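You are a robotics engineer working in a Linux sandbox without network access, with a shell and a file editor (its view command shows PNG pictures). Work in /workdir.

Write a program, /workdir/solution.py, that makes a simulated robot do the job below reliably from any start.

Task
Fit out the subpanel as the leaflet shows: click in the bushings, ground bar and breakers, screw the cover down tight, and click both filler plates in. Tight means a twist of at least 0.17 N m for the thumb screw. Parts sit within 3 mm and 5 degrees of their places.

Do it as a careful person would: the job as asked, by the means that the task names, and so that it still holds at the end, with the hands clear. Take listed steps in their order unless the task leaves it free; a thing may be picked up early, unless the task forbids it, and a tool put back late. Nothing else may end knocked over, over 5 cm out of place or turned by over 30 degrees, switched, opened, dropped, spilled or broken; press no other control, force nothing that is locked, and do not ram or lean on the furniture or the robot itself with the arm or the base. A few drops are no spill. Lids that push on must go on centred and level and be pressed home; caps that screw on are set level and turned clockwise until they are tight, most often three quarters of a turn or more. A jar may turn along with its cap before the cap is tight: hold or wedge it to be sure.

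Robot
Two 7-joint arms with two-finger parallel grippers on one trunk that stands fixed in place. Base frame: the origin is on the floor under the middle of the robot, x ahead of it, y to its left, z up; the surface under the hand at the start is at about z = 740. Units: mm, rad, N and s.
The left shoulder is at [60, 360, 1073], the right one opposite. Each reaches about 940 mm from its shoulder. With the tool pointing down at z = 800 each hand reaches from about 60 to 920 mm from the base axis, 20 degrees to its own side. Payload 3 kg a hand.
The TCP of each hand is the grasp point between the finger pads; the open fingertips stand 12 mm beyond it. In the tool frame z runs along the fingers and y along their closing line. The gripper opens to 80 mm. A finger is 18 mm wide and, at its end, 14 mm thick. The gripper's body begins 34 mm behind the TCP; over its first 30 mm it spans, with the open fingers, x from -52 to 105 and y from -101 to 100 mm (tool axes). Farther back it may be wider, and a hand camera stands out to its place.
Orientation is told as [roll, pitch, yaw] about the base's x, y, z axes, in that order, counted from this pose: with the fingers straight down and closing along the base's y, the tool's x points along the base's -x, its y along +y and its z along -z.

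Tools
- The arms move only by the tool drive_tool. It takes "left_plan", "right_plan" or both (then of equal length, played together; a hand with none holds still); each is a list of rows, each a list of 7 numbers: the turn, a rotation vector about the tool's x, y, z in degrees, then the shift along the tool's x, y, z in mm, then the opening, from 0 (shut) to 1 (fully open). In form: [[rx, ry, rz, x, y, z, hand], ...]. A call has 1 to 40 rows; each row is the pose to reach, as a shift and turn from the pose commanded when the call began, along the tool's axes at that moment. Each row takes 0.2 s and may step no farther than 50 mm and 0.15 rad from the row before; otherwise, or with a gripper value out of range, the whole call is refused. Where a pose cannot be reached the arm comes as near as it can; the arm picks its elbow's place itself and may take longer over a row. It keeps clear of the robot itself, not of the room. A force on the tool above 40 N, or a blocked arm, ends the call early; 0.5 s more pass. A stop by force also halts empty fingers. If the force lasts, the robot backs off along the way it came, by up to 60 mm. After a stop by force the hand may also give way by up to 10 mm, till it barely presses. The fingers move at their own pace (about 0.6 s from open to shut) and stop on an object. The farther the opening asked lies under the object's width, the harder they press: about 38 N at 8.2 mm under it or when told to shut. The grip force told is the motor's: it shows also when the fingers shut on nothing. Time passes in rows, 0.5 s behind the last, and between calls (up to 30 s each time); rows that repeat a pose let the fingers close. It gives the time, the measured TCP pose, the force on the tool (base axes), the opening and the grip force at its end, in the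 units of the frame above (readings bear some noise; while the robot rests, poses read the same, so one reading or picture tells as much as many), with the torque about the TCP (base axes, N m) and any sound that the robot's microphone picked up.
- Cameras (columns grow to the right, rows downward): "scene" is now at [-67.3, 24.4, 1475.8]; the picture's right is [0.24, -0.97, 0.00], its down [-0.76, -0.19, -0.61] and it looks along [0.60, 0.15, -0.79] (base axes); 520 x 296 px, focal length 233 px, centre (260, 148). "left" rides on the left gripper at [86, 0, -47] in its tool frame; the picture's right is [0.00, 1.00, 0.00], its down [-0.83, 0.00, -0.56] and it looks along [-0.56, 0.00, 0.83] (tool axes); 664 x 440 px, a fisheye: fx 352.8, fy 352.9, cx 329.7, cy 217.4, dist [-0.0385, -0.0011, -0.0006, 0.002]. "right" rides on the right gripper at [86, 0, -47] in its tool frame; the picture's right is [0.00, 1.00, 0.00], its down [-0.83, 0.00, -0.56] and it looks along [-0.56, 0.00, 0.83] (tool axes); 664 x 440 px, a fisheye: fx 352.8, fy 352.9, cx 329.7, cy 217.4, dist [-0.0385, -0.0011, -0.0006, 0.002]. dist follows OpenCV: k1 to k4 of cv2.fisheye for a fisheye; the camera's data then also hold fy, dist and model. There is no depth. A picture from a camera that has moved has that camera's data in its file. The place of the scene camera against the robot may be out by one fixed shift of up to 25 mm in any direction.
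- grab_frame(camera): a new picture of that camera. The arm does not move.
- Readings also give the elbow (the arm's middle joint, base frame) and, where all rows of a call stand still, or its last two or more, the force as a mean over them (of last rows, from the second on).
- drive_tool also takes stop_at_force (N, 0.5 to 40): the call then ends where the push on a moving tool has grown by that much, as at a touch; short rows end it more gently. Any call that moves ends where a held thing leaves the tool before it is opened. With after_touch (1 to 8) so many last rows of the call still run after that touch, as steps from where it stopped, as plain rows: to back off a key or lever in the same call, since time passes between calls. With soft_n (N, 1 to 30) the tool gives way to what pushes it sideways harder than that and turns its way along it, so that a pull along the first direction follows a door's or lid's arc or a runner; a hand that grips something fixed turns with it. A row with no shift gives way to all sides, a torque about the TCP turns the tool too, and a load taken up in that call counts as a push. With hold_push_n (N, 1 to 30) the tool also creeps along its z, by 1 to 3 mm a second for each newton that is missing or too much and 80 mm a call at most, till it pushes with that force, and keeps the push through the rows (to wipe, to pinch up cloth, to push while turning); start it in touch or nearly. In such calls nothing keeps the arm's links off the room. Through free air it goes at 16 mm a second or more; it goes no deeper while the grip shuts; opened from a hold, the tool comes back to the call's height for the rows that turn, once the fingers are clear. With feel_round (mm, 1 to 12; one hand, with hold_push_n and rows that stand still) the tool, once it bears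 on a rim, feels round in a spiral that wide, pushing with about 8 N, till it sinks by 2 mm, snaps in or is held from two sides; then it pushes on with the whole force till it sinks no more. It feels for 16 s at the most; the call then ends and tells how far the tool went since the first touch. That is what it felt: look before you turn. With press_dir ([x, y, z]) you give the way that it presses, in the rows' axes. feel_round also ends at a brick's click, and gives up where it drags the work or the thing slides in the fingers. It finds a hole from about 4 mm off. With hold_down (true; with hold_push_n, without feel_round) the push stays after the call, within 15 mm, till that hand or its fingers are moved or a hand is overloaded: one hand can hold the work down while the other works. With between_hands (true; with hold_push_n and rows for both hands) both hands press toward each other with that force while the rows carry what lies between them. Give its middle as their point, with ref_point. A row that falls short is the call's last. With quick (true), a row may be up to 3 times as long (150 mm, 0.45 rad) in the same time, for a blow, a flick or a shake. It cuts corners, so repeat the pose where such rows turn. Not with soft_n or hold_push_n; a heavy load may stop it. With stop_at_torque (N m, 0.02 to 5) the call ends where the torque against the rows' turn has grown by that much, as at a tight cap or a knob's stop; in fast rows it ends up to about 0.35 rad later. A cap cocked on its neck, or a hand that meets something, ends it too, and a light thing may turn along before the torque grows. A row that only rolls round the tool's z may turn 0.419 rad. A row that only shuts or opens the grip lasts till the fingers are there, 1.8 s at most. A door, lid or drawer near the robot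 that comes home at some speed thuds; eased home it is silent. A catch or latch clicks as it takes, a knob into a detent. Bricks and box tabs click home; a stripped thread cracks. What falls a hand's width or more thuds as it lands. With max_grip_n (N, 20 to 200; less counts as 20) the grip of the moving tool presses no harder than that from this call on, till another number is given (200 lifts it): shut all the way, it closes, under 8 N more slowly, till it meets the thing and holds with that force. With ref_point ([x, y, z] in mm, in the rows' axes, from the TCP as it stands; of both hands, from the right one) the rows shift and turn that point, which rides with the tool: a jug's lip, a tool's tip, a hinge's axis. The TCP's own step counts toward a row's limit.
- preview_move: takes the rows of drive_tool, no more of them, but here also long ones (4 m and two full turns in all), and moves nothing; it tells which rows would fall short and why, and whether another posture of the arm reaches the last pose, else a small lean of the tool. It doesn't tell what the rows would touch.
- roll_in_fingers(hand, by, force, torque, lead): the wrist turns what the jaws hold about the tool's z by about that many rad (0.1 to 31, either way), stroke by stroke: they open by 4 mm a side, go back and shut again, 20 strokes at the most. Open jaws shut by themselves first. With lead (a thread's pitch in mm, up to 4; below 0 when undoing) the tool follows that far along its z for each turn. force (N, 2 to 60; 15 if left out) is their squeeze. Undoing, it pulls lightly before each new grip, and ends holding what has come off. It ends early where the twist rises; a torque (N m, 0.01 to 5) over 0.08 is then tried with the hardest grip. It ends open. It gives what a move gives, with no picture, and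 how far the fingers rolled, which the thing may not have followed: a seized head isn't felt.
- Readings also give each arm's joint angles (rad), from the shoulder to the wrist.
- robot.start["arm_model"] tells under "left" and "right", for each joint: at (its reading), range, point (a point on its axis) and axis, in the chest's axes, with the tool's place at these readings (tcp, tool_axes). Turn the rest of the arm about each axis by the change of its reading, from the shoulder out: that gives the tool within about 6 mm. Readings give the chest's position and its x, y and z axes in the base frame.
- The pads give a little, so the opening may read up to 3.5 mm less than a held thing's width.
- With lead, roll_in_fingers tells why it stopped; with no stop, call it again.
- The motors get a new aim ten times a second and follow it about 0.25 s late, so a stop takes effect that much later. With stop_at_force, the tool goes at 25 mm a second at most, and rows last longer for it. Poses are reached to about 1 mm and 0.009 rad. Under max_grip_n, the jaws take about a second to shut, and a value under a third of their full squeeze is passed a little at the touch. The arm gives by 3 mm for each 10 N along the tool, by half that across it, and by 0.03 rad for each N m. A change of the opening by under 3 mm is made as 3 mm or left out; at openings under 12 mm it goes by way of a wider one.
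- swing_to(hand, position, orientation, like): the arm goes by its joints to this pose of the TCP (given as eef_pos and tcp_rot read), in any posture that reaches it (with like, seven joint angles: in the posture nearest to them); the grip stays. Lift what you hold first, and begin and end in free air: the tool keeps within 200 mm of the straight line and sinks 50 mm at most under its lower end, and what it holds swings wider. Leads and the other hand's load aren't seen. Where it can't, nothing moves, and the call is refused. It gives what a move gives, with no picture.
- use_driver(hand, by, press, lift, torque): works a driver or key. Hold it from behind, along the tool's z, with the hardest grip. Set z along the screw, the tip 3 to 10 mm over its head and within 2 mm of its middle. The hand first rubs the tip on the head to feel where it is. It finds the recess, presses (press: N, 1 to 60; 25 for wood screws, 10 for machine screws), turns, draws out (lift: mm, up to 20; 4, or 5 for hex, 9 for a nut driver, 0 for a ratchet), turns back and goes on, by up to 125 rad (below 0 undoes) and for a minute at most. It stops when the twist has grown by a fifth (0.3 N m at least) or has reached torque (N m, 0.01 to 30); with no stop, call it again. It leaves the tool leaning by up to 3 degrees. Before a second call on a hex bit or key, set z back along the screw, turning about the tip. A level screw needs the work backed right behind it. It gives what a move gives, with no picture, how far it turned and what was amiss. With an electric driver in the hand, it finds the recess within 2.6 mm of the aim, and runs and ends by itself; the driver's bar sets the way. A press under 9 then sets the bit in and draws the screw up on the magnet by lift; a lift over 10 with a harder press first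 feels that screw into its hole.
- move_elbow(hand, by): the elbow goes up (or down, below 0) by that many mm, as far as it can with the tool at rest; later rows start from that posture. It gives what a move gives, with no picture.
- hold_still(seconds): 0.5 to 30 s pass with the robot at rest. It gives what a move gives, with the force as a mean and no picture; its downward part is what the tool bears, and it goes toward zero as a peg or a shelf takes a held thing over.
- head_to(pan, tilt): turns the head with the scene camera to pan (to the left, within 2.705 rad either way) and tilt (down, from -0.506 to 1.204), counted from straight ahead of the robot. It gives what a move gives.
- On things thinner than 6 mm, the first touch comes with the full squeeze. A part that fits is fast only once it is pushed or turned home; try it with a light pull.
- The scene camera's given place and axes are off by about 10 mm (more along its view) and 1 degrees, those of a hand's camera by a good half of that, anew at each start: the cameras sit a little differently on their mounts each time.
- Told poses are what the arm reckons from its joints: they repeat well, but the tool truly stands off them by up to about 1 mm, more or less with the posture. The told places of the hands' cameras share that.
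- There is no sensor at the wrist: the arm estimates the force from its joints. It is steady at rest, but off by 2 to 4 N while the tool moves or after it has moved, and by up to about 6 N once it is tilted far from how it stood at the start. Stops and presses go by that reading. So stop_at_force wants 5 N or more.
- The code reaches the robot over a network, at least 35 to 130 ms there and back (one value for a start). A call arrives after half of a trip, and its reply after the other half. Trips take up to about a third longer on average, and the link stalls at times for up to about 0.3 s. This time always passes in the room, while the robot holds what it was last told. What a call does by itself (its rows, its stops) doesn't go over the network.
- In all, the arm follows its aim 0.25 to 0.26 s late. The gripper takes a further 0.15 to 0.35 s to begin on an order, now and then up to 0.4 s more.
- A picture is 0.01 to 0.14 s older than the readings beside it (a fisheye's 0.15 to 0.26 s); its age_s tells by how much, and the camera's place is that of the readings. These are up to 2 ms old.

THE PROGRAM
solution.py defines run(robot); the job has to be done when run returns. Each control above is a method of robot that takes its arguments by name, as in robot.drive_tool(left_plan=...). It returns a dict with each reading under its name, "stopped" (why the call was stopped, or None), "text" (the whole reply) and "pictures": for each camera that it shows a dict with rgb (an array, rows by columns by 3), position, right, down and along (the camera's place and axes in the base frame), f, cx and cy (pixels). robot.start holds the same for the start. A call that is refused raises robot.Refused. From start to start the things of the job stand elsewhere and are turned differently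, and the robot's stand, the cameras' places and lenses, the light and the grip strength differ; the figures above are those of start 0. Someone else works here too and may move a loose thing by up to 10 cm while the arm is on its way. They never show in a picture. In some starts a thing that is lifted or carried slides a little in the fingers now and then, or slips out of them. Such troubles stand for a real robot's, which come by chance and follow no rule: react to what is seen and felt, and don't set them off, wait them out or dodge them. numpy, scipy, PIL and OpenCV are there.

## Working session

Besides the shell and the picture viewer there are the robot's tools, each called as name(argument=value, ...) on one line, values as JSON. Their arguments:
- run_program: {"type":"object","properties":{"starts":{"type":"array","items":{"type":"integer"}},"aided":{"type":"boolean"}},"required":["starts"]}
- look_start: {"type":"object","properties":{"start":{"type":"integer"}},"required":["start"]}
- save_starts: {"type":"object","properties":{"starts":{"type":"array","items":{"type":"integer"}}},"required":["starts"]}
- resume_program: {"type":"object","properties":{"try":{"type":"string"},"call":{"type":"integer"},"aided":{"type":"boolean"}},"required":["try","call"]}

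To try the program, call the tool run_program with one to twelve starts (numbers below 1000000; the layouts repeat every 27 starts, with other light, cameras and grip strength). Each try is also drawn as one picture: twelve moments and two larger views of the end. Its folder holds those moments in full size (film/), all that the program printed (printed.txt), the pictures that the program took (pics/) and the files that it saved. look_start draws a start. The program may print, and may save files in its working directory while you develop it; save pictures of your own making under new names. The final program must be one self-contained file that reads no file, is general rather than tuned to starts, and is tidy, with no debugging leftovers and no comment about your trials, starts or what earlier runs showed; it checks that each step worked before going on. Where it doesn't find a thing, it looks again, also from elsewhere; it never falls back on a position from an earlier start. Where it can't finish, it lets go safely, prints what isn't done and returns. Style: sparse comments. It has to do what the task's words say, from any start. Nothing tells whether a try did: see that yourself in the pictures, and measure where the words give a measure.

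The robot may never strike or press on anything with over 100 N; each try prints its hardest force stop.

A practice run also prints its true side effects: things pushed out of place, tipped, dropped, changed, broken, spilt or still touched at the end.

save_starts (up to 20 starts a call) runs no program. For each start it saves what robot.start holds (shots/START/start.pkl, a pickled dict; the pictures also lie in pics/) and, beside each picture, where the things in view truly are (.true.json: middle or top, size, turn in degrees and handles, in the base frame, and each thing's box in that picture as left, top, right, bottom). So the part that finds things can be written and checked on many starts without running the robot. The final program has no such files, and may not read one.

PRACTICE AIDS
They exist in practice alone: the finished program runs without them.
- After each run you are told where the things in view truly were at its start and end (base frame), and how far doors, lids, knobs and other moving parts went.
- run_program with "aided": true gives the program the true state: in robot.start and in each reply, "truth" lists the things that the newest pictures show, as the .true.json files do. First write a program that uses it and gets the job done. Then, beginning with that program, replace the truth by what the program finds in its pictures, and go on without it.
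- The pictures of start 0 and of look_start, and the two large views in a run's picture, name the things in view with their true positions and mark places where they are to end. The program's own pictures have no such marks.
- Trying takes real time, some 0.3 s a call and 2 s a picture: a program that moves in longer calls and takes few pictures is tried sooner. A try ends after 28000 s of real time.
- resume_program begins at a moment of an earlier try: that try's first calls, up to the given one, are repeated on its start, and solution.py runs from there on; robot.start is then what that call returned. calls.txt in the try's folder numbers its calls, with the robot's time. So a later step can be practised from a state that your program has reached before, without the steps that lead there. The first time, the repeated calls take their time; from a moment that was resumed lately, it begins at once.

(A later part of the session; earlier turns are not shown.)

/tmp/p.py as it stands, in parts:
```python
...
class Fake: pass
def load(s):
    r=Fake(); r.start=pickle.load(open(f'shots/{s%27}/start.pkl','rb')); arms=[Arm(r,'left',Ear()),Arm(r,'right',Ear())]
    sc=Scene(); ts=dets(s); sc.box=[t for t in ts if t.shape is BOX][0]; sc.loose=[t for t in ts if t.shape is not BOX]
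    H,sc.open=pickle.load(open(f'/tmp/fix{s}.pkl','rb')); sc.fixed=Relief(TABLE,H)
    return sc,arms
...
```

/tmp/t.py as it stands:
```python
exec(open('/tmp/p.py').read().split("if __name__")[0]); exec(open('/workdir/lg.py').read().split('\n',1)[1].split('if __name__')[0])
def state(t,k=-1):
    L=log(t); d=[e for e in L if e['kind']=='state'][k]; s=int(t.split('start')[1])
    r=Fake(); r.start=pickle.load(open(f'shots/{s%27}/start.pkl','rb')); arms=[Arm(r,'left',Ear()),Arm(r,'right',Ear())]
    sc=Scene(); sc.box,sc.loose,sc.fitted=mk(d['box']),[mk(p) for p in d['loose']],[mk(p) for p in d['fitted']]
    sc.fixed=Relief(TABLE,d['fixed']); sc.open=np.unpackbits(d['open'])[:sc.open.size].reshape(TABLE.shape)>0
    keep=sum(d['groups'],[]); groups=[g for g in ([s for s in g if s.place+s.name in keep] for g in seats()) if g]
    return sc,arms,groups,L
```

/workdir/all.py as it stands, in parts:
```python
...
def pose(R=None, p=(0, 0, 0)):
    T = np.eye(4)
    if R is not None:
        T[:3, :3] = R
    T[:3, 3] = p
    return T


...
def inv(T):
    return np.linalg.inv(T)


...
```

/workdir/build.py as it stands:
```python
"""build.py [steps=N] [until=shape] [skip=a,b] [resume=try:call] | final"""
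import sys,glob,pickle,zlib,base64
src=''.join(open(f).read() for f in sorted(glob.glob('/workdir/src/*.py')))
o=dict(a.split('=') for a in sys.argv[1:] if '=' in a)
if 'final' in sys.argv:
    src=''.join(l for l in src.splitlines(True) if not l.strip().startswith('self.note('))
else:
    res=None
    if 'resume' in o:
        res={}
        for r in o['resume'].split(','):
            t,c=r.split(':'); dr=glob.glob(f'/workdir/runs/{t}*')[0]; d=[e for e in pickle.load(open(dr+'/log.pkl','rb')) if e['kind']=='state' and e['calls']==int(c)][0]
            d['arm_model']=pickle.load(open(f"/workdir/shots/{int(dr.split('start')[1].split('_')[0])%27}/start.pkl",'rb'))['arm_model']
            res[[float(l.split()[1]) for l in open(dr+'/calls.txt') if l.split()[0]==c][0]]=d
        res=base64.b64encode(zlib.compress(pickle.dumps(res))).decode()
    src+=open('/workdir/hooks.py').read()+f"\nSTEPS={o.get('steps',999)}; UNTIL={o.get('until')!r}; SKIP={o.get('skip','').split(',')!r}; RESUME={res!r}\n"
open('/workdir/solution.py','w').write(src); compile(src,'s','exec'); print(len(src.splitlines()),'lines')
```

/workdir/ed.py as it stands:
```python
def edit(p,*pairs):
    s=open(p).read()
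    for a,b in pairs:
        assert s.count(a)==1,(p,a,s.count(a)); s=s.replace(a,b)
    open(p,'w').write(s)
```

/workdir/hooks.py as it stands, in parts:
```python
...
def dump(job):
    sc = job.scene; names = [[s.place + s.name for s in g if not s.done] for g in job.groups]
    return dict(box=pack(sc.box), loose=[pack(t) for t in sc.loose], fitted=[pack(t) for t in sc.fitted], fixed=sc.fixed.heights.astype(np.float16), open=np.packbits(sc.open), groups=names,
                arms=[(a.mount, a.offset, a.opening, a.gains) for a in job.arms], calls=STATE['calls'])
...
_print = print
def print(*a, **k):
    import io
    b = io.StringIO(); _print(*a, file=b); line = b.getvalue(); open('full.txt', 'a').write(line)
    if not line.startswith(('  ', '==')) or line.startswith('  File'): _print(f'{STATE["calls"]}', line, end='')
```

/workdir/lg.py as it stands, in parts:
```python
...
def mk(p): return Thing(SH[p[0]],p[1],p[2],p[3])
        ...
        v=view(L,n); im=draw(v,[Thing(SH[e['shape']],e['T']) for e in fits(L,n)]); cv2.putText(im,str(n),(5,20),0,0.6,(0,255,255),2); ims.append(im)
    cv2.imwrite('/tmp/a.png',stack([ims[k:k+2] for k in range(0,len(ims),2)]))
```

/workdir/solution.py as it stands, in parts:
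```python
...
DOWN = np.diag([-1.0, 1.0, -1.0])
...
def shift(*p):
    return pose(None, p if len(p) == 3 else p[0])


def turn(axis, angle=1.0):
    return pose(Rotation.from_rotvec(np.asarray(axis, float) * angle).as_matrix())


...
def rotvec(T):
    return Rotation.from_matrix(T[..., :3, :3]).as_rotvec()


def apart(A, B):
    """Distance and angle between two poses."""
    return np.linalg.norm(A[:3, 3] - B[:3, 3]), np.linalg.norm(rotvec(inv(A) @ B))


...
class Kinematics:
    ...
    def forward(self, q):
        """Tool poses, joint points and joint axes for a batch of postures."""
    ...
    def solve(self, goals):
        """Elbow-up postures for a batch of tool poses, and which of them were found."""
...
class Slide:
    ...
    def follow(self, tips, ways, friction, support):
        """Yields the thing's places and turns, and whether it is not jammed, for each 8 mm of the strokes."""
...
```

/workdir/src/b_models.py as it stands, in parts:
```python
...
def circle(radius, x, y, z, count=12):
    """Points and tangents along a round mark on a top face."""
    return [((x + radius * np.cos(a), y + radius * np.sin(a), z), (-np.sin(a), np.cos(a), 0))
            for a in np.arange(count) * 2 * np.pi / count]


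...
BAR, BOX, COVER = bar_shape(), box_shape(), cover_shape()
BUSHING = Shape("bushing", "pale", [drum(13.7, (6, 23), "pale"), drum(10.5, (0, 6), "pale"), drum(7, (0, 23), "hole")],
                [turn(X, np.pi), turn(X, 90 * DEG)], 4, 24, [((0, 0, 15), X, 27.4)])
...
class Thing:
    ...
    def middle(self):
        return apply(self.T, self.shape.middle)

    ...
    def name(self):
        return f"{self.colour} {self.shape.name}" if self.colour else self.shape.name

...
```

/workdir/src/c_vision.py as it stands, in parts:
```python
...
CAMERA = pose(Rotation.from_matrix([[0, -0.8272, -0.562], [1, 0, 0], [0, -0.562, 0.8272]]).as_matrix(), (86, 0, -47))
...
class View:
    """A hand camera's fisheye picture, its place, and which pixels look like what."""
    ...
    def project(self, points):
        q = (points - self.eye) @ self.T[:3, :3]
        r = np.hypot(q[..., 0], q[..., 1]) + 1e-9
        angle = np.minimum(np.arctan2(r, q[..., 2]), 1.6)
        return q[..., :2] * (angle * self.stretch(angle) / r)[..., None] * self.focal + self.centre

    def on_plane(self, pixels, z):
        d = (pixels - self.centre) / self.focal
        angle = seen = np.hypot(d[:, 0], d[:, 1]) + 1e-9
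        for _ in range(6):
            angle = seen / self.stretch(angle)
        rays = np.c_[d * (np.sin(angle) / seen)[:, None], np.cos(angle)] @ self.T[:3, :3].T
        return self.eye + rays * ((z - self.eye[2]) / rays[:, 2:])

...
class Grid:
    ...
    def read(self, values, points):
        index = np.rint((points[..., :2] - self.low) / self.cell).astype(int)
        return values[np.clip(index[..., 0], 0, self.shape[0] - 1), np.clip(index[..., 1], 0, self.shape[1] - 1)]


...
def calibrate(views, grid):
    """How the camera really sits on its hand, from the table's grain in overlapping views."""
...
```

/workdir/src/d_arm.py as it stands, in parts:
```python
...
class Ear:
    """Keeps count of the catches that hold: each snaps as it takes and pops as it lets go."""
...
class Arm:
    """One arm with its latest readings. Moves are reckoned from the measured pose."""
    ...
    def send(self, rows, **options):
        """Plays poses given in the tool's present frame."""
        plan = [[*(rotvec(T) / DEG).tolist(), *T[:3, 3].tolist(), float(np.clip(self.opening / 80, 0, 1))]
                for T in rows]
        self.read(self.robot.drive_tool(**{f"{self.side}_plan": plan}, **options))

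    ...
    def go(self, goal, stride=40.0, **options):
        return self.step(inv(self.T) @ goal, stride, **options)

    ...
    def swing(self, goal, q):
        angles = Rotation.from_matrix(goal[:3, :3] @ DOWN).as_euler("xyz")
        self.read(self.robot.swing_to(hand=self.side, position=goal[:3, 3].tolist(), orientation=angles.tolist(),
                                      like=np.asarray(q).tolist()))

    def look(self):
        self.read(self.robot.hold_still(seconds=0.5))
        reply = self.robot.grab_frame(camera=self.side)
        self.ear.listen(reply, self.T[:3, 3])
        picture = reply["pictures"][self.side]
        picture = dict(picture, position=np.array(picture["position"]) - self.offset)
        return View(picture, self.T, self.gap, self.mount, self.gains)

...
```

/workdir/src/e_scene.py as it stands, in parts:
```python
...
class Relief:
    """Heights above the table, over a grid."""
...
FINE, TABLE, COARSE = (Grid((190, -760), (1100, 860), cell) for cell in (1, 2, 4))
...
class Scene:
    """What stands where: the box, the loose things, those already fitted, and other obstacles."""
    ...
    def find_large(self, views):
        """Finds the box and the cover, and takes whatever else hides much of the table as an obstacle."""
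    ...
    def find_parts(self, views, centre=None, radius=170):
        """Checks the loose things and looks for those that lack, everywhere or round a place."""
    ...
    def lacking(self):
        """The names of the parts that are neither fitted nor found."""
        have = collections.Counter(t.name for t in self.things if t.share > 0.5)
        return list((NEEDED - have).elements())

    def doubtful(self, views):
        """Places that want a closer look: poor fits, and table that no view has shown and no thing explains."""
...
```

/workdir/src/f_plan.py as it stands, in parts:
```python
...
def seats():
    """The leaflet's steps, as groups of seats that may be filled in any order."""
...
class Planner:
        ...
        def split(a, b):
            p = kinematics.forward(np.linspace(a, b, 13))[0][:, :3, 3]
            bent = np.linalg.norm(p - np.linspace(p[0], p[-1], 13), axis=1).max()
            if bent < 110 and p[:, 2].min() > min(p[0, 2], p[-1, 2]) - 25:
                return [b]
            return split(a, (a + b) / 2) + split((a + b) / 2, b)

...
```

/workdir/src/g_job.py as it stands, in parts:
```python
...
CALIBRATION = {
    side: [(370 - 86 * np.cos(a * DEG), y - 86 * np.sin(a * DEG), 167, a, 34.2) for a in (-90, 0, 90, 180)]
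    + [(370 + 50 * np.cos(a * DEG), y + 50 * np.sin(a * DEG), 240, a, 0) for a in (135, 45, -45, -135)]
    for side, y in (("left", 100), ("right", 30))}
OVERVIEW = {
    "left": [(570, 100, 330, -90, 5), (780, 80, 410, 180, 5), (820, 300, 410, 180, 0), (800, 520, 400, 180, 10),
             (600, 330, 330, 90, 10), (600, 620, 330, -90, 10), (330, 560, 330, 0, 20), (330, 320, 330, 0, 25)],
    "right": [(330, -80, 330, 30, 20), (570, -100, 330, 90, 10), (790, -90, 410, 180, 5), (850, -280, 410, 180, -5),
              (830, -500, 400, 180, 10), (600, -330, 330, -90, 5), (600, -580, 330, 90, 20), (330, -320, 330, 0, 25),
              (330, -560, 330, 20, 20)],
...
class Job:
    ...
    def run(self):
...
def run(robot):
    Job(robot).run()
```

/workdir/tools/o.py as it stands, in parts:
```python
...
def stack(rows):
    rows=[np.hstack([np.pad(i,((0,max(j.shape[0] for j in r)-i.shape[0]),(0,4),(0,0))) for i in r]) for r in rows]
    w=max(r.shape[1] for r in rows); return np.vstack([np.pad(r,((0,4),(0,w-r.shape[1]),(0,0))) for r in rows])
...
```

```bash
cd /workdir && cat /tmp/o.py | cut -c1-200 | head -30; cat > /tmp/rp.py <<'EOF'
exec(open('/tmp/t.py').read())
import json
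class Replay:
    """Rebuilds the scene of a final-build run from its saved pictures."""
    def __init__(self, run):
        self.dir=f'/workdir/runs/{run}/pics/'; s=int(run.split('start')[1])
        self.names=sorted((os.path.basename(f)[:-4] for f in glob.glob(self.dir+'*.png')),key=lambda n:int(n.split('_')[0]))[3:]
        r=Fake(); r.start=pickle.load(open(f'/workdir/shots/{s%27}/start.pkl','rb')); self.arms={sd:Arm(r,sd,Ear()) for sd in ('left','right')}
        cache=f'/tmp/rp_{run}.pkl'
        first=[]; 
        for sd in ('left','right'):
            mine=[]
            for n in self.names[len(first):]:
                if not n.endswith(sd) or len(mine)>=len(CALIBRATION[sd]+OVERVIEW[sd]): break
                mine.append(n)
            first+=mine
        self.first=first; self.sc=Scene()
        if os.path.exists(cache):
            d=pickle.load(open(cache,'rb'))
            for sd in self.arms: self.arms[sd].mount,self.arms[sd].gains=d[sd]
            self.sc.box,self.sc.loose=mk(d['box']),[mk(p) for p in d['loose']]; self.sc.fixed=Relief(TABLE,d['fixed']); self.sc.open=d['open']
        else:
            views=[]
            for sd,arm in self.arms.items():
                mine=[self.view(n) for n in first if n.endswith(sd)]; arm.calibrate(mine); views+=mine
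            self.sc.find_large(views); self.sc.find_parts(views)
            pk=lambda t:(t.shape.name,t.T,t.colour,t.share)
            pickle.dump(dict(box=pk(self.sc.box),loose=[pk(t) for t in self.sc.loose],fixed=self.sc.fixed.heights,open=self.sc.open,**{sd:(a.mount,a.gains) for sd,a in self.arms.items()}),open(cache,'wb'))
    def view(self,name,gap=80):
        if isinstance(name,int): name=[n for n in self.names if int(n.split('_')[0])==name][0]
        arm=self.arms[name.split('_')[1]]
        j=json.load(open(self.dir+name+'.json')); j['rgb']=cv2.imread(self.dir+name+'.png')[...,::-1].copy()
        T=pose(Rotation.from_matrix(np.c_[j['right'],j['down'],j['along']]).as_matrix(),j['position'])
        return View(j,T@inv(CAMERA),gap,arm.mount,arm.gains)
def show(sc): 
    for t in sc.loose: print('  ',t.name,t.middle.round(1),t.T[:3,2].round(2),round(t.share,2))
    print('lacking',sc.lacking())
EOF
cat > /tmp/a1.py <<'EOF'
exec(open('/tmp/rp.py').read())
R=Replay('042_start141'); print(len(R.first),R.first[-1]); show(R.sc); print(R.sc.box.T[:3,3])
for n in (245,267,299,311,314,317,320,324,328,345,348,351,354,357):
    v=R.view(n); print(n,v.eye.round(0),v.on_plane(v.centre[None],740)[0].round(0))
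EOF
export OMP_NUM_THREADS=1; time python /tmp/a1.py; awk '$1>=255 && $1<=345 {printf "%s:%s:%s ", $1,$2,substr($4,1,2)} END {print ""}' runs/042_start141/calls.txt
```

```text
exec(open('/workdir/dev.py').read())
def ortho(v,T,xr,yr,sc=5,step=10):
    xs=np.arange(*xr,1/sc); ys=np.arange(*yr,1/sc)[::-1]
    P=np.dstack([*np.meshgrid(xs,ys),np.zeros((len(ys),len(xs)))])
    im=np.ascontiguousarray(sample((255*(v.rgb/255.)**0.7).astype(np.uint8),v.project(apply(T,P)))[...,::-1])
    for x in range(int(np.ceil(xr[0]/step))*step,xr[1],step):
        u=int((x-xr[0])*sc); cv2.line(im,(u,0),(u,7),(0,255,255),1); cv2.line(im,(u,im.shape[0]-7),(u,im.shape[0]),(0,255,255),1); cv2.putText(im,str(x),(u+1,17),0,0.3,(0,255,255))
        for y in range(int(np.ceil(yr[0]/step))*step,yr[1],step): cv2.circle(im,(u,int((yr[1]-y)*sc)-1),1,(255,255,0),-1)
    for y in range(int(np.ceil(yr[0]/step))*step,yr[1],step): cv2.putText(im,str(y),(0,int((yr[1]-y)*sc)+2),0,0.3,(0,255,255))
    return im
def stack(rows):
    rows=[np.hstack([np.pad(i,((0,max(j.shape[0] for j in r)-i.shape[0]),(0,4),(0,0))) for i in r]) for r in rows]
    w=max(r.shape[1] for r in rows); return np.vstack([np.pad(r,((0,4),(0,w-r.shape[1]),(0,0))) for r in rows])
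SH={s.name:s for s in PARTS+[BOX,COVER]}
def dets(s): return [Thing(SH[n],T,c) for n,c,T in pickle.load(open(f'/tmp/det{s}.pkl','rb'))]
def views(s):
    vs,tr=loaded(glob.glob(f'runs/01[6-9]_start{s}/survey.pkl')[0]); return vs['left']+vs['right']
32 124_right
   cover [587.4 468.8 759. ] [0. 0. 1.] 0.97
   green double breaker [ 635.4 -391.3  758.5] [-0.71  0.7   0.  ] 0.95
   orange double breaker [ 413.4 -188.5  758.5] [-0.9  -0.44  0.  ] 0.94
   blue breaker [ 377.6 -316.8  749. ] [-1.    0.08  0.  ] 0.92
   yellow breaker [ 447.5 -411.8  749. ] [-0.1 -1.   0. ] 0.91
   red breaker [ 562.5 -238.6  749. ] [0.18 0.98 0.  ] 0.92
   yellow breaker [ 701.3 -161.6  749. ] [ 0.06 -1.    0.  ] 0.89
   blue breaker [ 882.1 -264.6  749. ] [0.33 0.95 0.  ] 0.77
   red breaker [ 918.3 -146.2  773. ] [0. 0. 1.] 0.86
   ground bar [766.  199.6 745. ] [-0.82  0.58  0.  ] 0.93
   bushing [ 877.2 -383.6  751.5] [0. 0. 1.] 0.99
   bushing [436.5 -59.3 751.5] [0. 0. 1.] 0.96
   bushing [ 779.6 -287.5  751.5] [0. 0. 1.] 0.94
   bushing [711.3 -19.4 751.5] [0. 0. 1.] 0.89
   filler plate [757.9  87.2 750.8] [0. 0. 1.] 0.96
   filler plate [ 722.1 -267.6  750.8] [0. 0. 1.] 0.98
   thumb screw [797.9 -69.8 755. ] [0. 0. 1.] 0.98
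   thumb screw [796.    6.5 755. ] [0. 0. 1.] 0.98
   thumb screw [ 634.1 -236.7  755. ] [0. 0. 1.] 0.97
   thumb screw [ 549.8 -143.6  755. ] [0. 0. 1.] 0.97
lacking []
[589.47  80.12 740.  ]
245 [640. -24. 952.] [714. -23. 740.]
267 [327.  -8. 943.] [448.  58. 740.]
299 [673. 118. 971.] [729.  43. 740.]
311 [ 855.  259. 1013.] [751. 262. 740.]
314 [ 784.  352. 1012.] [750. 258. 740.]
317 [ 674.  311. 1011.] [753. 249. 740.]
320 [ 680.  192. 1010.] [761. 247. 740.]
324 [ 795.  159. 1011.] [768. 254. 740.]
328 [821. 288. 928.] [718. 213. 740.]
345 [ 802. -105. 1012.] [ 700. -106.  740.]
348 [ 729.   -9. 1011.] [ 698. -105.  740.]
351 [ 621.  -46. 1012.] [ 701. -106.  740.]
354 [ 622. -168. 1014.] [ 702. -109.  740.]
357 [ 734. -202. 1013.] [ 701. -105.  740.]
255:438.8:dr 256:440.3:dr 257:441.7:dr 258:453.3:sw 259:454.5:dr 260:455.6:ho 261:455.6:gr 262:456.6:dr 263:460.6:dr 264:463.5:dr 265:464.3:dr 266:465.8:dr 267:467.4:dr 268:468.5:dr 269:469.2:dr 270:472.5:sw 271:473.5:ho 272:473.6:gr 273:475.0:sw 274:476.1:ho 275:476.1:gr 276:478.2:sw 277:479.3:ho 278:479.3:gr 279:481.6:sw 280:482.6:ho 281:482.7:gr 282:484.7:sw 283:485.8:ho 284:485.8:gr 285:494.8:sw 286:496.1:dr 287:497.2:ho 288:497.2:gr 289:498.2:dr 290:502.2:dr 291:503.3:dr 292:504.5:dr 293:506.0:dr 294:508.3:dr 295:510.1:sw 296:511.6:sw 297:513.2:ho 298:515.1:sw 299:517.0:sw 300:519.6:sw 301:522.4:sw 302:523.4:ho 303:523.5:gr 304:525.0:sw 305:526.1:ho 306:526.1:gr 307:529.6:sw 308:530.7:ho 309:530.8:gr 310:532.5:sw 311:533.5:ho 312:533.6:gr 313:535.9:sw 314:536.9:ho 315:537.0:gr 316:540.4:sw 317:542.3:sw 318:545.1:sw 319:547.1:sw 320:548.2:ho 321:548.2:gr 322:552.1:sw 323:553.1:ho 324:553.2:gr 325:555.4:sw 326:556.4:ho 327:556.5:gr 328:558.1:sw 329:559.2:ho 330:559.2:gr 331:566.9:sw 332:568.0:ho 333:568.0:gr 334:572.3:sw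 335:573.3:ho 336:573.4:gr 337:575.6:sw 338:576.6:ho 339:576.7:gr 340:578.4:sw 341:579.4:ho 342:579.4:gr 343:581.9:sw 344:584.7:sw 345:586.7:sw 
real	0m43.533s
user	0m43.686s
sys	0m0.719s
```

```bash
cd /workdir && cat > /tmp/a2.py <<'EOF'
exec(open('/tmp/rp.py').read())
R=Replay('042_start141')
ims=[]
for n in (328,345,348,351,354,357):
    v=R.view(n); im=np.ascontiguousarray(v.rgb[...,::-1]); p=v.project(np.array([421.,-163,782])); cv2.circle(im,tuple(int(a) for a in p),25,(0,255,255),1); cv2.putText(im,str(n),(5,20),0,0.6,(0,255,255),2); ims.append(im)
cv2.imwrite('/tmp/a.png',stack([ims[k:k+2] for k in range(0,6,2)]))
EOF
export OMP_NUM_THREADS=1; python /tmp/a2.py; ls runs/042_start141/film
```

```text
00_0s.png
01_40s.png
02_82s.png
03_119s.png
04_199s.png
05_283s.png
06_351s.png
07_486s.png
08_681s.png
09_843s.png
10_987s.png
11_1119s.png
```

View /tmp/a.png

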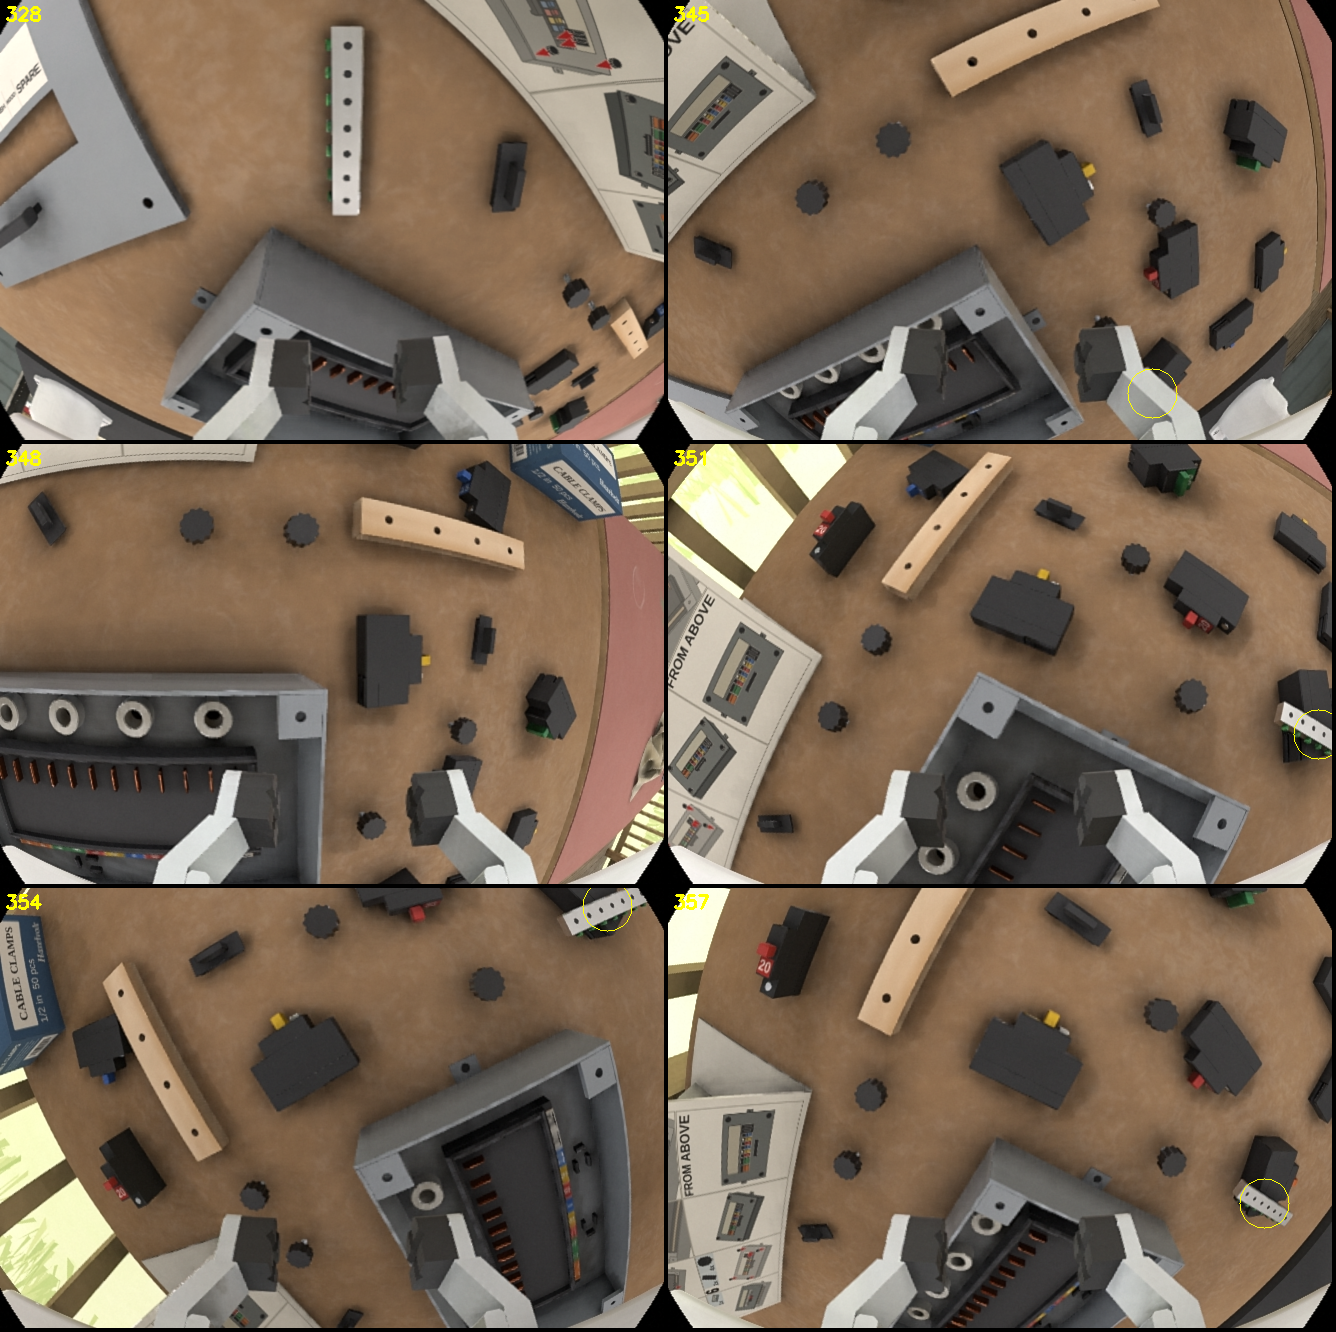

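```bash
cd /workdir && cat > /tmp/a3.py <<'EOF'
exec(open('/tmp/rp.py').read())
R=Replay('042_start141'); sc=R.sc
nums=[int(n.split('_')[0]) for n in R.names]
last=None
for n in nums:
    if n<364: continue
    v=R.view(n); p=v.on_plane(v.centre[None],740)[0].round(0); 
    if last is None or np.linalg.norm(p-last)>40: print(f'| {n}:{p[0]:.0f},{p[1]:.0f}',end='')
    else: print('.',end='')
    last=p
print()
sc.loose=[t for t in sc.loose if t.shape not in (BAR,BUSHING)]
g=seats()
for s in g[0]: sc.fitted.append(Thing(BUSHING,sc.box.T@s.home))
vs=[R.view(n) for n in nums if 364<=n<=416]
sc.find_parts(vs); show(sc); print([p.round(0) for p in sc.doubtful(vs)])
EOF
export OMP_NUM_THREADS=1; time python /tmp/a3.py
```

```text
| 364:559,74| 367:745,91| 370:822,311| 373:731,529| 376:609,388| 380:591,565| 383:448,550| 386:481,311| 391:435,-23| 394:571,-42| 397:753,-87| 400:883,-278| 403:757,-497| 407:597,-361| 410:602,-458| 413:484,-322| 416:443,-522| 420:929,-149....| 439:560,74| 442:745,90| 445:822,309| 448:732,530| 452:609,386| 455:590,563| 458:449,550| 461:482,311| 466:436,-22| 469:572,-41| 472:753,-86| 475:884,-277| 479:757,-498| 482:596,-361| 485:602,-459| 488:485,-323| 491:444,-522| 495:933,-145...| 508:930,-68| 514:561,74| 517:746,91| 520:821,312| 523:732,533| 526:610,388| 530:591,564| 533:448,550| 536:483,310| 541:434,-23| 544:571,-41| 547:753,-87| 550:883,-275| 553:758,-497| 556:595,-360| 560:603,-458| 563:484,-323| 566:443,-522| 570:931,-125.........| 604:562,73| 607:747,90| 610:822,311| 613:732,531| 616:609,387| 619:590,563| 622:448,551| 626:482,310| 631:435,-23| 634:572,-42| 637:752,-87| 640:884,-276| 643:758,-497| 646:595,-360| 649:603,-459| 652:483,-324| 655:444,-522| 660:936,-145...| 672:973,-218| 678:561,74| 681:747,91| 684:822,310| 687:731,531| 690:611,385|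 694:591,563| 697:449,549| 700:482,311| 705:436,-23| 708:572,-42| 711:752,-86| 714:883,-278| 717:758,-497| 720:596,-360| 723:602,-459| 726:484,-323| 729:444,-522| 734:932,-143....
   cover [587.6 468.8 759. ] [0. 0. 1.] 0.83
   green double breaker [ 635.4 -391.1  758.5] [-0.71  0.71  0.  ] 0.8
   orange double breaker [ 413.  -188.6  758.5] [-0.9  -0.44  0.  ] 0.71
   blue breaker [ 377.5 -316.7  749. ] [-1.    0.08  0.  ] 0.92
   yellow breaker [ 447.3 -411.7  749. ] [-0.1  -0.99  0.  ] 0.87
   red breaker [ 562.3 -238.6  749. ] [0.18 0.98 0.  ] 0.85
   yellow breaker [ 701.5 -161.8  749. ] [ 0.05 -1.    0.  ] 0.79
   blue breaker [ 882.1 -264.5  749. ] [0.33 0.94 0.  ] 0.79
   red breaker [ 918.2 -146.2  773. ] [0. 0. 1.] 0.85
   filler plate [ 722.1 -267.6  750.8] [0. 0. 1.] 0.97
   thumb screw [797.9 -69.8 755. ] [0. 0. 1.] 0.98
   thumb screw [795.9   6.5 755. ] [0. 0. 1.] 0.99
   thumb screw [ 634.  -236.8  755. ] [0. 0. 1.] 0.94
   thumb screw [ 549.8 -143.7  755. ] [0. 0. 1.] 0.89
   filler plate [814.3 143.6 750.8] [0. 0. 1.] 0.98
lacking ['ground bar']
[]
real	0m14.833s
user	0m14.367s
sys	0m0.655s
```

```bash
cd /workdir && cat > /tmp/a4.py <<'EOF'
exec(open('/tmp/t.py').read())
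import json
run=sys.argv[1]; a,b=map(int,sys.argv[2:4])
d=f'/workdir/runs/{run}/pics/'
names=sorted((os.path.basename(f)[:-4] for f in glob.glob(d+'*.png')),key=lambda n:int(n.split('_')[0]))[3:]
calls=[l.split() for l in open(d+'../calls.txt')]; k=0; out=[]
for c in calls:
    if c[3]=='grab_frame':
        j=json.load(open(d+names[k]+'.json')); e,al=np.array(j['position']),np.array(j['along']); p=e+al*(740-e[2])/al[2]
        s=f' [{c[0]}:{names[k].split("_")[0]}{names[k].split("_")[1][0].upper()} {p[0]:.0f},{p[1]:.0f}] '; k+=1
    else: s={'sw':'S','dr':'d','ho':'h','ro':'R'}[c[3][:2]]
    if a<=int(c[0])<=b: out.append(s)
import re
print(re.sub(r'\]\s+Sh \[','] [',''.join(out)))
EOF
export OMP_NUM_THREADS=1; python /tmp/a4.py 042_start146 230 620; echo; python /tmp/a4.py 042_start142 190 260
```

```text
ddddddddSSSSdh [244:282L 791,149] ddddddddSh [255:294L 741,300] [258:297L 741,301] [261:300L 741,300] [264:303L 741,302] [267:306L 741,301] Sdh [271:311L 711,238] dddddSSdddSddddddSSSddddddSh [300:341L 416,118] [303:345L 417,118] [306:348L 417,118] [309:351L 416,119] [312:354L 417,118] SSSSdh [319:361R 444,114] dddddSShSSSh [332:375L 347,196] [335:378L 348,197] [338:382L 296,229] [341:385L 286,194] [344:388L 347,197] SSSdh [350:394R 319,298] dddddSSSdddSddddddddSSdSSSddddddSSSSdh [389:435R 414,119] dddddSShddSSSh [404:451L 420,177] [407:454L 421,176] [410:457L 420,177] [413:460L 420,177] [416:463L 420,177] SSSdh [422:470R 454,218] dddddhddSSSh [435:483L 392,182] [438:486L 393,183] [441:489L 342,216] [444:492L 393,183] [447:495L 394,184] SSSdh [453:502R 452,217] dddddSSdSSddddddddSSdSSddddddSSSSdh [489:539R 410,108] dddddhddSSSSh [503:554L 371,129] [506:557L 372,129] [509:560L 322,161] [512:563L 373,129] [515:566L 372,130] Sdh [519:570L 391,137] dddddSSdddSddddddddSSdSSSddddddSdh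 [554:606R 409,138] dddddSSSddddddddddddddddddSdddddddddSdh [594:648R 785,-158] dddddSSddddddddddddddSdh [619:673R 437,-24] d

ddddSSSSdh [200:232R 959,-338] dddddSSSSddddddSdh [219:253R 444,38] dddddShddSSSSh [234:269L 424,71] [237:272L 424,69] [240:275L 423,71] [243:279L 425,71] [246:282L 424,71] [249:285L 570,70] [252:288L 745,81] [255:291L 819,300] [258:294L 730,521] Sh
```

```bash
cd /workdir && sed -n '/^class Kinematics/,$p' src/a_core.py | grep -v '^$' | head -75; sed -n '/^def rotvec/,/^def flat/p' src/a_core.py | grep -v '^$' | head -20; sed -n '/^def toward_table/,/^def fit/p' src/c_vision.py | grep -v '^$'
```

```text
class Kinematics:
    def __init__(self, model, chest):
        self.at = np.array(model["at"])
        self.low, self.high = np.array(model["range"]).T
        self.points = apply(chest, model["point"])
        self.axes = unit(np.array(model["axis"]) @ chest[:3, :3].T)
        self.tool = chest @ pose(Rotation.from_matrix(np.array(model["tool_axes"]).T).as_matrix(), model["tcp"])
        self.cross = np.cross(np.eye(3), self.axes[:, None])
        self.sense = np.sign(self.axes[0, 2])
    def forward(self, q):
        """Tool poses, joint points and joint axes for a batch of postures."""
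        n = len(q)
        R, p = np.tile(np.eye(3), (n, 1, 1)), np.zeros((n, 3))
        points, axes = np.zeros((n, 7, 3)), np.zeros((n, 7, 3))
        for j, K in enumerate(self.cross):
            points[:, j], axes[:, j] = R @ self.points[j] + p, R @ self.axes[j]
            a = (q[:, j] - self.at[j])[:, None, None]
            R = R @ (np.eye(3) + np.sin(a) * K + (1 - np.cos(a)) * (K @ K))
            p = points[:, j] - R @ self.points[j]
        T = np.tile(np.eye(4), (n, 1, 1))
        T[:, :3, :3], T[:, :3, 3] = R @ self.tool[:3, :3], R @ self.tool[:3, 3] + p
        return T, points, axes
    def refine(self, goals, q, steps=25, roll_freely=False):
        """Damped least squares from the given postures. Returns the postures and which reach their goal."""
        q = q.copy()
        low, high = self.low + 0.12, self.high - 0.12
        low[3] = 0.50
        for step in range(steps + 1):
            T, points, axes = self.forward(q)
            error = np.c_[(goals[:, :3, 3] - T[:, :3, 3]) / 300,
                          rotvec(goals[:, :3, :3] @ T[:, :3, :3].transpose(0, 2, 1))]
            size = np.linalg.norm(error, axis=1)
            if step == steps or np.all(size < 1e-3):
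                break
            J = np.concatenate([np.cross(axes, T[:, None, :3, 3] - points) / 300, axes], axis=2)
            free = np.clip(np.minimum(q - low, high - q) / 0.25, 0.04, 1) * [1, 1, 0.3, 1, 1, 1, 1]
            JW = J * free[:, :, None]
            damping = (1e-4 + 0.05 * size ** 2)[:, None, None] * np.eye(6)
            move = (JW @ np.linalg.solve(J.transpose(0, 2, 1) @ JW + damping, error[:, :, None]))[:, :, 0]
            q += move * np.minimum(1, 0.5 / (np.abs(move).max(1, keepdims=True) + 1e-9))
            if roll_freely:
                q[:, :6] = np.clip(q[:, :6], low[:6], high[:6])
            else:
                q = np.clip(q, low, high)
        if roll_freely:
            middle = (low[6] + high[6]) / 2
            q[:, 6] = (q[:, 6] - middle + np.pi) % (2 * np.pi) - np.pi + middle
        return q, (size < 4e-3) & (q[:, 6] >= low[6]) & (q[:, 6] <= high[6])
    def may_reach(self, goals):
        return np.linalg.norm(goals[:, :3, 3] - 207 * goals[:, :3, 2] - self.points[0], axis=1) < 812
    def solve(self, goals):
        """Elbow-up postures for a batch of tool poses, and which of them were found."""
        goals = np.asarray(goals).reshape(-1, 4, 4)
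        best, found = np.tile(self.at, (len(goals), 1)), np.zeros(len(goals), bool)
        flange = goals[:, :3, 3] - 207 * goals[:, :3, 2] - self.points[0]
        for swivel, wrist in ((0, 0), (0.8, 0.8), (-0.8, -0.8), (0.4, -1.5), (-0.4, 1.5)):
            todo = np.flatnonzero(self.may_reach(goals) & ~found)
            if not len(todo):
                break
            q = np.tile([0, 0.3, swivel, 1.9, wrist, 0.9, 0.0], (len(todo), 1))
            q[:, 0] = self.sense * np.arctan2(flange[todo, 1], flange[todo, 0]) - 0.6 * swivel
            T, _, axes = self.forward(q)
            want, have = goals[todo, :3, 0], T[:, :3, 0]
            q[:, 6] = np.arctan2((np.cross(have, want) * axes[:, 6]).sum(1), (have * want).sum(1))
            q, ok = self.refine(goals[todo], q, roll_freely=True)
            ok &= (self.forward(q)[1][:, 3, 2] > self.points[0, 2] - 130) & (np.abs(q[:, 2]) < 1.9)
            best[todo[ok]], found[todo[ok]] = q[ok], True
        return best, found
    def balls(self, q):
        """Spheres that cover the forearm and wrist, as centres (n, k, 3) and radii (k)."""
        T, points, axes = self.forward(q)
        elbow, wrist, side = points[:, 3], points[:, 5], axes[:, 5]
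        flange = T[:, :3, 3] - 207 * T[:, :3, 2]
        centres = [elbow, 0.7 * elbow + 0.3 * wrist, 0.35 * elbow + 0.65 * wrist, wrist + 50 * side,
                   wrist - 50 * side, flange, flange + 60 * T[:, :3, 2]]
def rotvec(T):
    return Rotation.from_matrix(T[..., :3, :3]).as_rotvec()
def apart(A, B):
    """Distance and angle between two poses."""
    return np.linalg.norm(A[:3, 3] - B[:3, 3]), np.linalg.norm(rotvec(inv(A) @ B))
def raised(T, height):
    return shift(0, 0, height) @ T
def flat(points):
def toward_table(shape):
    """The change of colour from a shape to the table."""
    return np.array([1, 0, -1]) - 0.12 * (shape.look == "pale")
def find_edges(shape, T, view, reach, taken):
    """For each point of the outline: the point, the direction across, how far that way the picture has
    the edge (nan if it has none), the size of a pixel there, and whether anything is in the way."""
    points, across, mark = outline(shape, T, view.eye)
    if len(points):
        seen = (sample(view.valid.view(np.uint8), view.project(points)) > 0) & (~mark | (reach <= 4))
        points, across, mark = points[seen], across[seen], mark[seen] | (shape is BAR)
    if not len(points):
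        return np.zeros((0, 9))
    pixel = np.linalg.norm(points - view.eye, axis=1) / view.focal[0]
    count = int(reach / (0.5 * pixel.mean())) + 8
    offsets = 0.5 * pixel[:, None] * np.arange(-count, count + 1)
    pixels = view.project(points[:, None] + offsets[..., None] * across[:, None])
    change = np.gradient(ndimage.gaussian_filter1d(sample(view.image, pixels), 1.0, axis=1), axis=1)
    rise = np.where(mark[:, None], np.linalg.norm(change, axis=2) / 3, change @ toward_table(shape))
    table = sample(view.looks["brownish"].view(np.uint8), pixels) > 0
    inside = sample(view.looks["grey"].view(np.uint8), pixels) > 0
    covered = sample(taken[view].view(np.uint8), pixels)[:, count] > 0
    crest = np.zeros(rise.shape, bool)
    crest[:, 5:-5] = ((rise[:, 5:-5] >= rise[:, 4:-6]) & (rise[:, 5:-5] > rise[:, 6:-4])
                      & (mark[:, None] | table[:, 10:] & inside[:, :-10]))
    merit = rise * crest / (1 + (offsets / (reach + pixel[:, None])) ** 2)
    k, rows = np.clip(merit.argmax(1), 1, 2 * count - 1), np.arange(len(points))
    a, b, c = rise[rows, k - 1], rise[rows, k], rise[rows, k + 1]
    found = offsets[rows, k] + 0.25 * pixel * (a - c) / np.minimum(a - 2 * b + c, -1e-6)
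    return np.c_[points, across, np.where(crest[rows, k] & (b > 1.0) & ~covered, found, np.nan), pixel, covered]
PLANAR, FREE = np.eye(6)[:, 2:5], np.eye(6)
def fit(shape, T, taken, freedom=PLANAR, reaches=(6, 3, 1.5)):
```

```bash
cd /workdir && export OMP_NUM_THREADS=1 && python - <<'EOF'
from ed import edit
edit('src/d_arm.py',('''    def look(self):
''','''    def follow(self, q):
        """Takes the tool, at a gentle pace, along the way that a swing to this posture would go."""
        poses = self.kinematics.forward(np.linspace(self.q, q, 300))[0]
        steps = inv(poses[:-1]) @ poses[1:]
        rows = np.cumsum(np.maximum(np.linalg.norm(steps[:, :3, 3], axis=1) / 32,
                                    np.linalg.norm(rotvec(steps), axis=1) / 0.125))
        self.send(inv(poses[0]) @ poses[1 + np.searchsorted(rows, np.linspace(0, rows[-1], int(rows[-1]) + 2)[1:])])

    def look(self):
'''))
EOF
python build.py && cat >> solution.py <<'EOF'

def main(job):
    rng=np.random.default_rng(1); np.set_printoptions(precision=2)
    arm,other=job.arms[1],job.arms[0]
    T=shift(300,680,1080)@pose(DOWN); other.swing(T,other.kinematics.solve(T)[0][0])
    fk=lambda q: arm.kinematics.forward(q[None])[0][0]
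    for k in range(22):
        while True:
            T=shift(rng.uniform(330,720),rng.uniform(-450,150),1020)@turn(Z,rng.uniform(-3,3))@turn(Y,rng.uniform(-1.0,1.0)*(k%2))@pose(DOWN)
            q,ok=arm.kinematics.solve(T)
            if ok[0] and arm.kinematics.forward(np.linspace(arm.q,q[0],30))[0][:,2,3].min()>985: break
        q=q[0]; t0=STATE['time']; dq=np.abs(q-arm.q); P=arm.kinematics.forward(np.linspace(arm.q,q,30))[0][:,:3,3]; L=np.linalg.norm(np.diff(P,axis=0),axis=1).sum()
        try:
            if k<8:
                arm.swing(T,q); _print('swing',dq,round(L),'t',round(STATE['time']-t0,2))
            else:
                out=[]
                for part in np.linspace(arm.q,q,int(dq.max()/1.0)+2)[1:]:
                    arm.follow(part); d=np.abs(arm.q-part).max(); out.append((round(d,2),round(apart(arm.T,fk(part))[0]),arm.stopped and arm.stopped[:30]))
                _print('rows',dq,round(L),'t',round(STATE['time']-t0,2),out, arm.q-q)
                t0=STATE['time']; arm.swing(T,q); _print('    fix',round(STATE['time']-t0,2))
        except job.robot.Refused as e: _print('refused',str(e)[:100])
EOF
```

```text
2687 lines
```

run_program(starts=[0])

```text
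start 0: the program ran to its end; ended at 122 s after 56 calls; force stops 0; side effects: none; picture: runs/043_start0/film.png
truly, at the start (base frame, mm): panel cover middle [539.0, 694.0, 759.0], turned 22.0 degrees; cable bushing middle [748.0, 91.0, 751.0], turned 8.0 degrees; cable bushing middle [762.0, 145.0, 751.0], turned 167.0 degrees; cable bushing middle [686.0, -183.0, 751.0], turned 13.0 degrees; cable bushing middle [433.0, -74.0, 751.0], turned 151.0 degrees; ground bar middle [730.0, 415.0, 745.0], turned -106.0 degrees; fifty amp breaker middle [676.0, -119.0, 773.0], turned -89.0 degrees; thirty amp breaker middle [563.0, 73.0, 759.0], turned 25.0 degrees; twenty amp breaker middle [334.0, -27.0, 749.0], turned -174.0 degrees; ground fault breaker middle [605.0, -41.0, 749.0], turned 18.0 degrees; fifteen amp breaker middle [745.0, -13.0, 749.0], turned 87.0 degrees; twenty amp breaker middle [467.0, -238.0, 749.0], turned -43.0 degrees; ground fault breaker middle [517.0, -66.0, 749.0], turned -123.0 degrees; fifteen amp breaker middle [448.0, 53.0, 749.0], turned -20.0 degrees; thumb screw middle [589.0, -185.0, 755.0], turned -5.0 degrees; thumb screw middle [758.0, -232.0, 755.0], turned -165.0 degrees
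truly, at the end (base frame, mm): panel cover middle [539.0, 694.0, 759.0], turned 22.0 degrees; cable bushing middle [748.0, 91.0, 751.0], turned 8.0 degrees; cable bushing middle [762.0, 145.0, 751.0], turned 167.0 degrees; cable bushing middle [686.0, -183.0, 751.0], turned 13.0 degrees; cable bushing middle [433.0, -74.0, 751.0], turned 151.0 degrees; ground bar middle [730.0, 415.0, 745.0], turned -106.0 degrees; fifty amp breaker middle [676.0, -119.0, 773.0], turned -89.0 degrees; thirty amp breaker middle [563.0, 73.0, 759.0], turned 25.0 degrees; twenty amp breaker middle [334.0, -27.0, 749.0], turned -174.0 degrees; ground fault breaker middle [605.0, -41.0, 749.0], turned 18.0 degrees; fifteen amp breaker middle [745.0, -13.0, 749.0], turned 87.0 degrees; twenty amp breaker middle [467.0, -238.0, 749.0], turned -43.0 degrees; ground fault breaker middle [517.0, -66.0, 749.0], turned -123.0 degrees; fifteen amp breaker middle [448.0, 53.0, 749.0], turned -20.0 degrees; thumb screw middle [589.0, -185.0, 755.0], turned -5.0 degrees; thumb screw middle [758.0, -232.0, 755.0], turned -165.0 degrees
16 0.67 0.03] 223 t 2.0 [(np.float64(0.17), 2, None)] [ 0.15  0.   -0.17  0.    0.06  0.   -0.04]
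    fix 1.1
rows [0.58 0.01 0.01 0.05 0.09 0.61 0.44] 334 t 2.9 [(np.float64(0.31), 1, None)] [-0.28  0.01  0.31  0.   -0.07  0.    0.06]
    fix 1.2
rows [0.3  0.35 0.01 0.52 0.09 0.4  1.49] 281 t 3.6 [(np.float64(0.05), 2, None), (np.float64(0.13), 1, None)] [-0.09  0.01  0.13 -0.01 -0.09  0.01  0.04]
    fix 1.0
rows [0.62 0.94 0.07 1.27 0.36 0.03 0.88] 598 t 6.1 [(np.float64(0.17), 3, None), (np.float64(0.33), 2, None)] [ 0.33 -0.02 -0.32 -0.   -0.08  0.03  0.07]
    fix 2.1
rows [0.12 0.48 0.08 0.55 0.39 0.23 2.59] 276 t 6.3 [(np.float64(0.06), 1, None), (np.float64(0.08), 1, None), (np.float64(0.05), 3, None)] [-0.05 -0.    0.05  0.   -0.01 -0.    0.01]
    fix 1.0
rows [0.62 0.61 0.05 0.98 0.   0.4  5.33] 426 t 13.3 [(np.float64(0.13), 1, None), (np.float64(0.28), 1, None), (np.float64(0.44), 2, None), (np.float64(0.59), 1, None), (np.float64(0.71), 1, None), (np.float64(0.81), 0, None)] [-0.4   0.15  0.81 -0.04 -0.63  0.1   0.23]
    fix 2.1
rows [0.42 0.5  0.04 0.82 0.05 0.35 3.19] 334 t 9.0 [(np.float64(0.11), 1, None), (np.float64(0.28), 1, None), (np.float64(0.45), 1, None), (np.float64(0.63), 0, None)] [ 0.56  0.06 -0.63 -0.    0.26  0.02 -0.17]
    fix 1.9
rows [0.69 0.51 0.08 0.76 0.6  0.64 0.76] 317 t 4.0 [(np.float64(0.2), 2, None)] [-0.11 -0.01  0.2   0.   -0.13  0.04  0.05]
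    fix 1.1
rows [0.83 0.83 0.07 1.19 0.61 0.76 0.48] 424 t 4.0 [(np.float64(0.01), 1, None), (np.float64(0.13), 1, None)] [ 0.13 -0.   -0.13 -0.   -0.01  0.01  0.01]
    fix 1.8
rows [0.55 0.42 0.19 0.57 0.51 0.59 0.84] 130 t 2.0 [(np.float64(0.22), 0, None)] [ 0.18  0.01 -0.22 -0.01  0.08  0.04 -0.06]
    fix 1.2
rows [0.55 0.73 0.07 0.91 0.5  0.63 1.42] 238 t 3.8 [(np.float64(0.05), 1, None), (np.float64(0.23), 1, None)] [-0.23 -0.01  0.22 -0.    0.09  0.   -0.08]
    fix 1.9
rows [0.37 0.01 0.02 0.02 0.21 0.05 2.32] 188 t 6.0 [(np.float64(0.06), 0, None), (np.float64(0.12), 2, None), (np.float64(0.18), 1, None)] [-0.18 -0.    0.18  0.    0.07 -0.01 -0.05]
    fix 1.1
rows [0.9  0.   0.   0.01 0.2  0.05 0.07] 407 t 3.2 [(np.float64(0.4), 3, None)] [-0.4  -0.02  0.39 -0.01  0.15  0.01 -0.11]
    fix 1.4
rows [0.35 0.34 0.03 0.36 0.33 0.03 3.1 ] 248 t 7.3 [(np.float64(0.1), 1, None), (np.float64(0.18), 1, None), (np.float64(0.24), 1, None), (np.float64(0.26), 1, None)] [ 0.26 -0.   -0.26  0.    0.02 -0.01 -0.01]
    fix 1.4
56 END call 56 t 121.8 wall 48 caught 0 MB 123
```

```bash
cd /workdir && grep "^swing" runs/043_start0/full.txt runs/043_start0/printed.txt | cut -d: -f2 | head -10
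```

```text
swing [0.23 0.67 0.16 0.67 0.04 0.01 4.05] 221 t 6.2
swing [0.41 0.72 0.07 0.91 0.27 0.17 1.55] 336 t 2.9
swing [0.48 0.19 0.01 0.2  0.23 0.02 0.1 ] 258 t 2.3
swing [0.19 0.95 0.04 1.36 0.17 1.36 1.88] 184 t 4.1
swing [0.43 0.2  0.01 0.3  0.17 1.04 0.03] 288 t 2.2
swing [0.73 0.55 0.16 0.94 1.1  0.54 1.58] 352 t 3.0
swing [0.45 0.22 0.   0.43 1.13 0.35 1.89] 216 t 3.3
swing [0.11 0.06 0.07 0.27 0.13 0.68 0.28] 51 t 1.7
```

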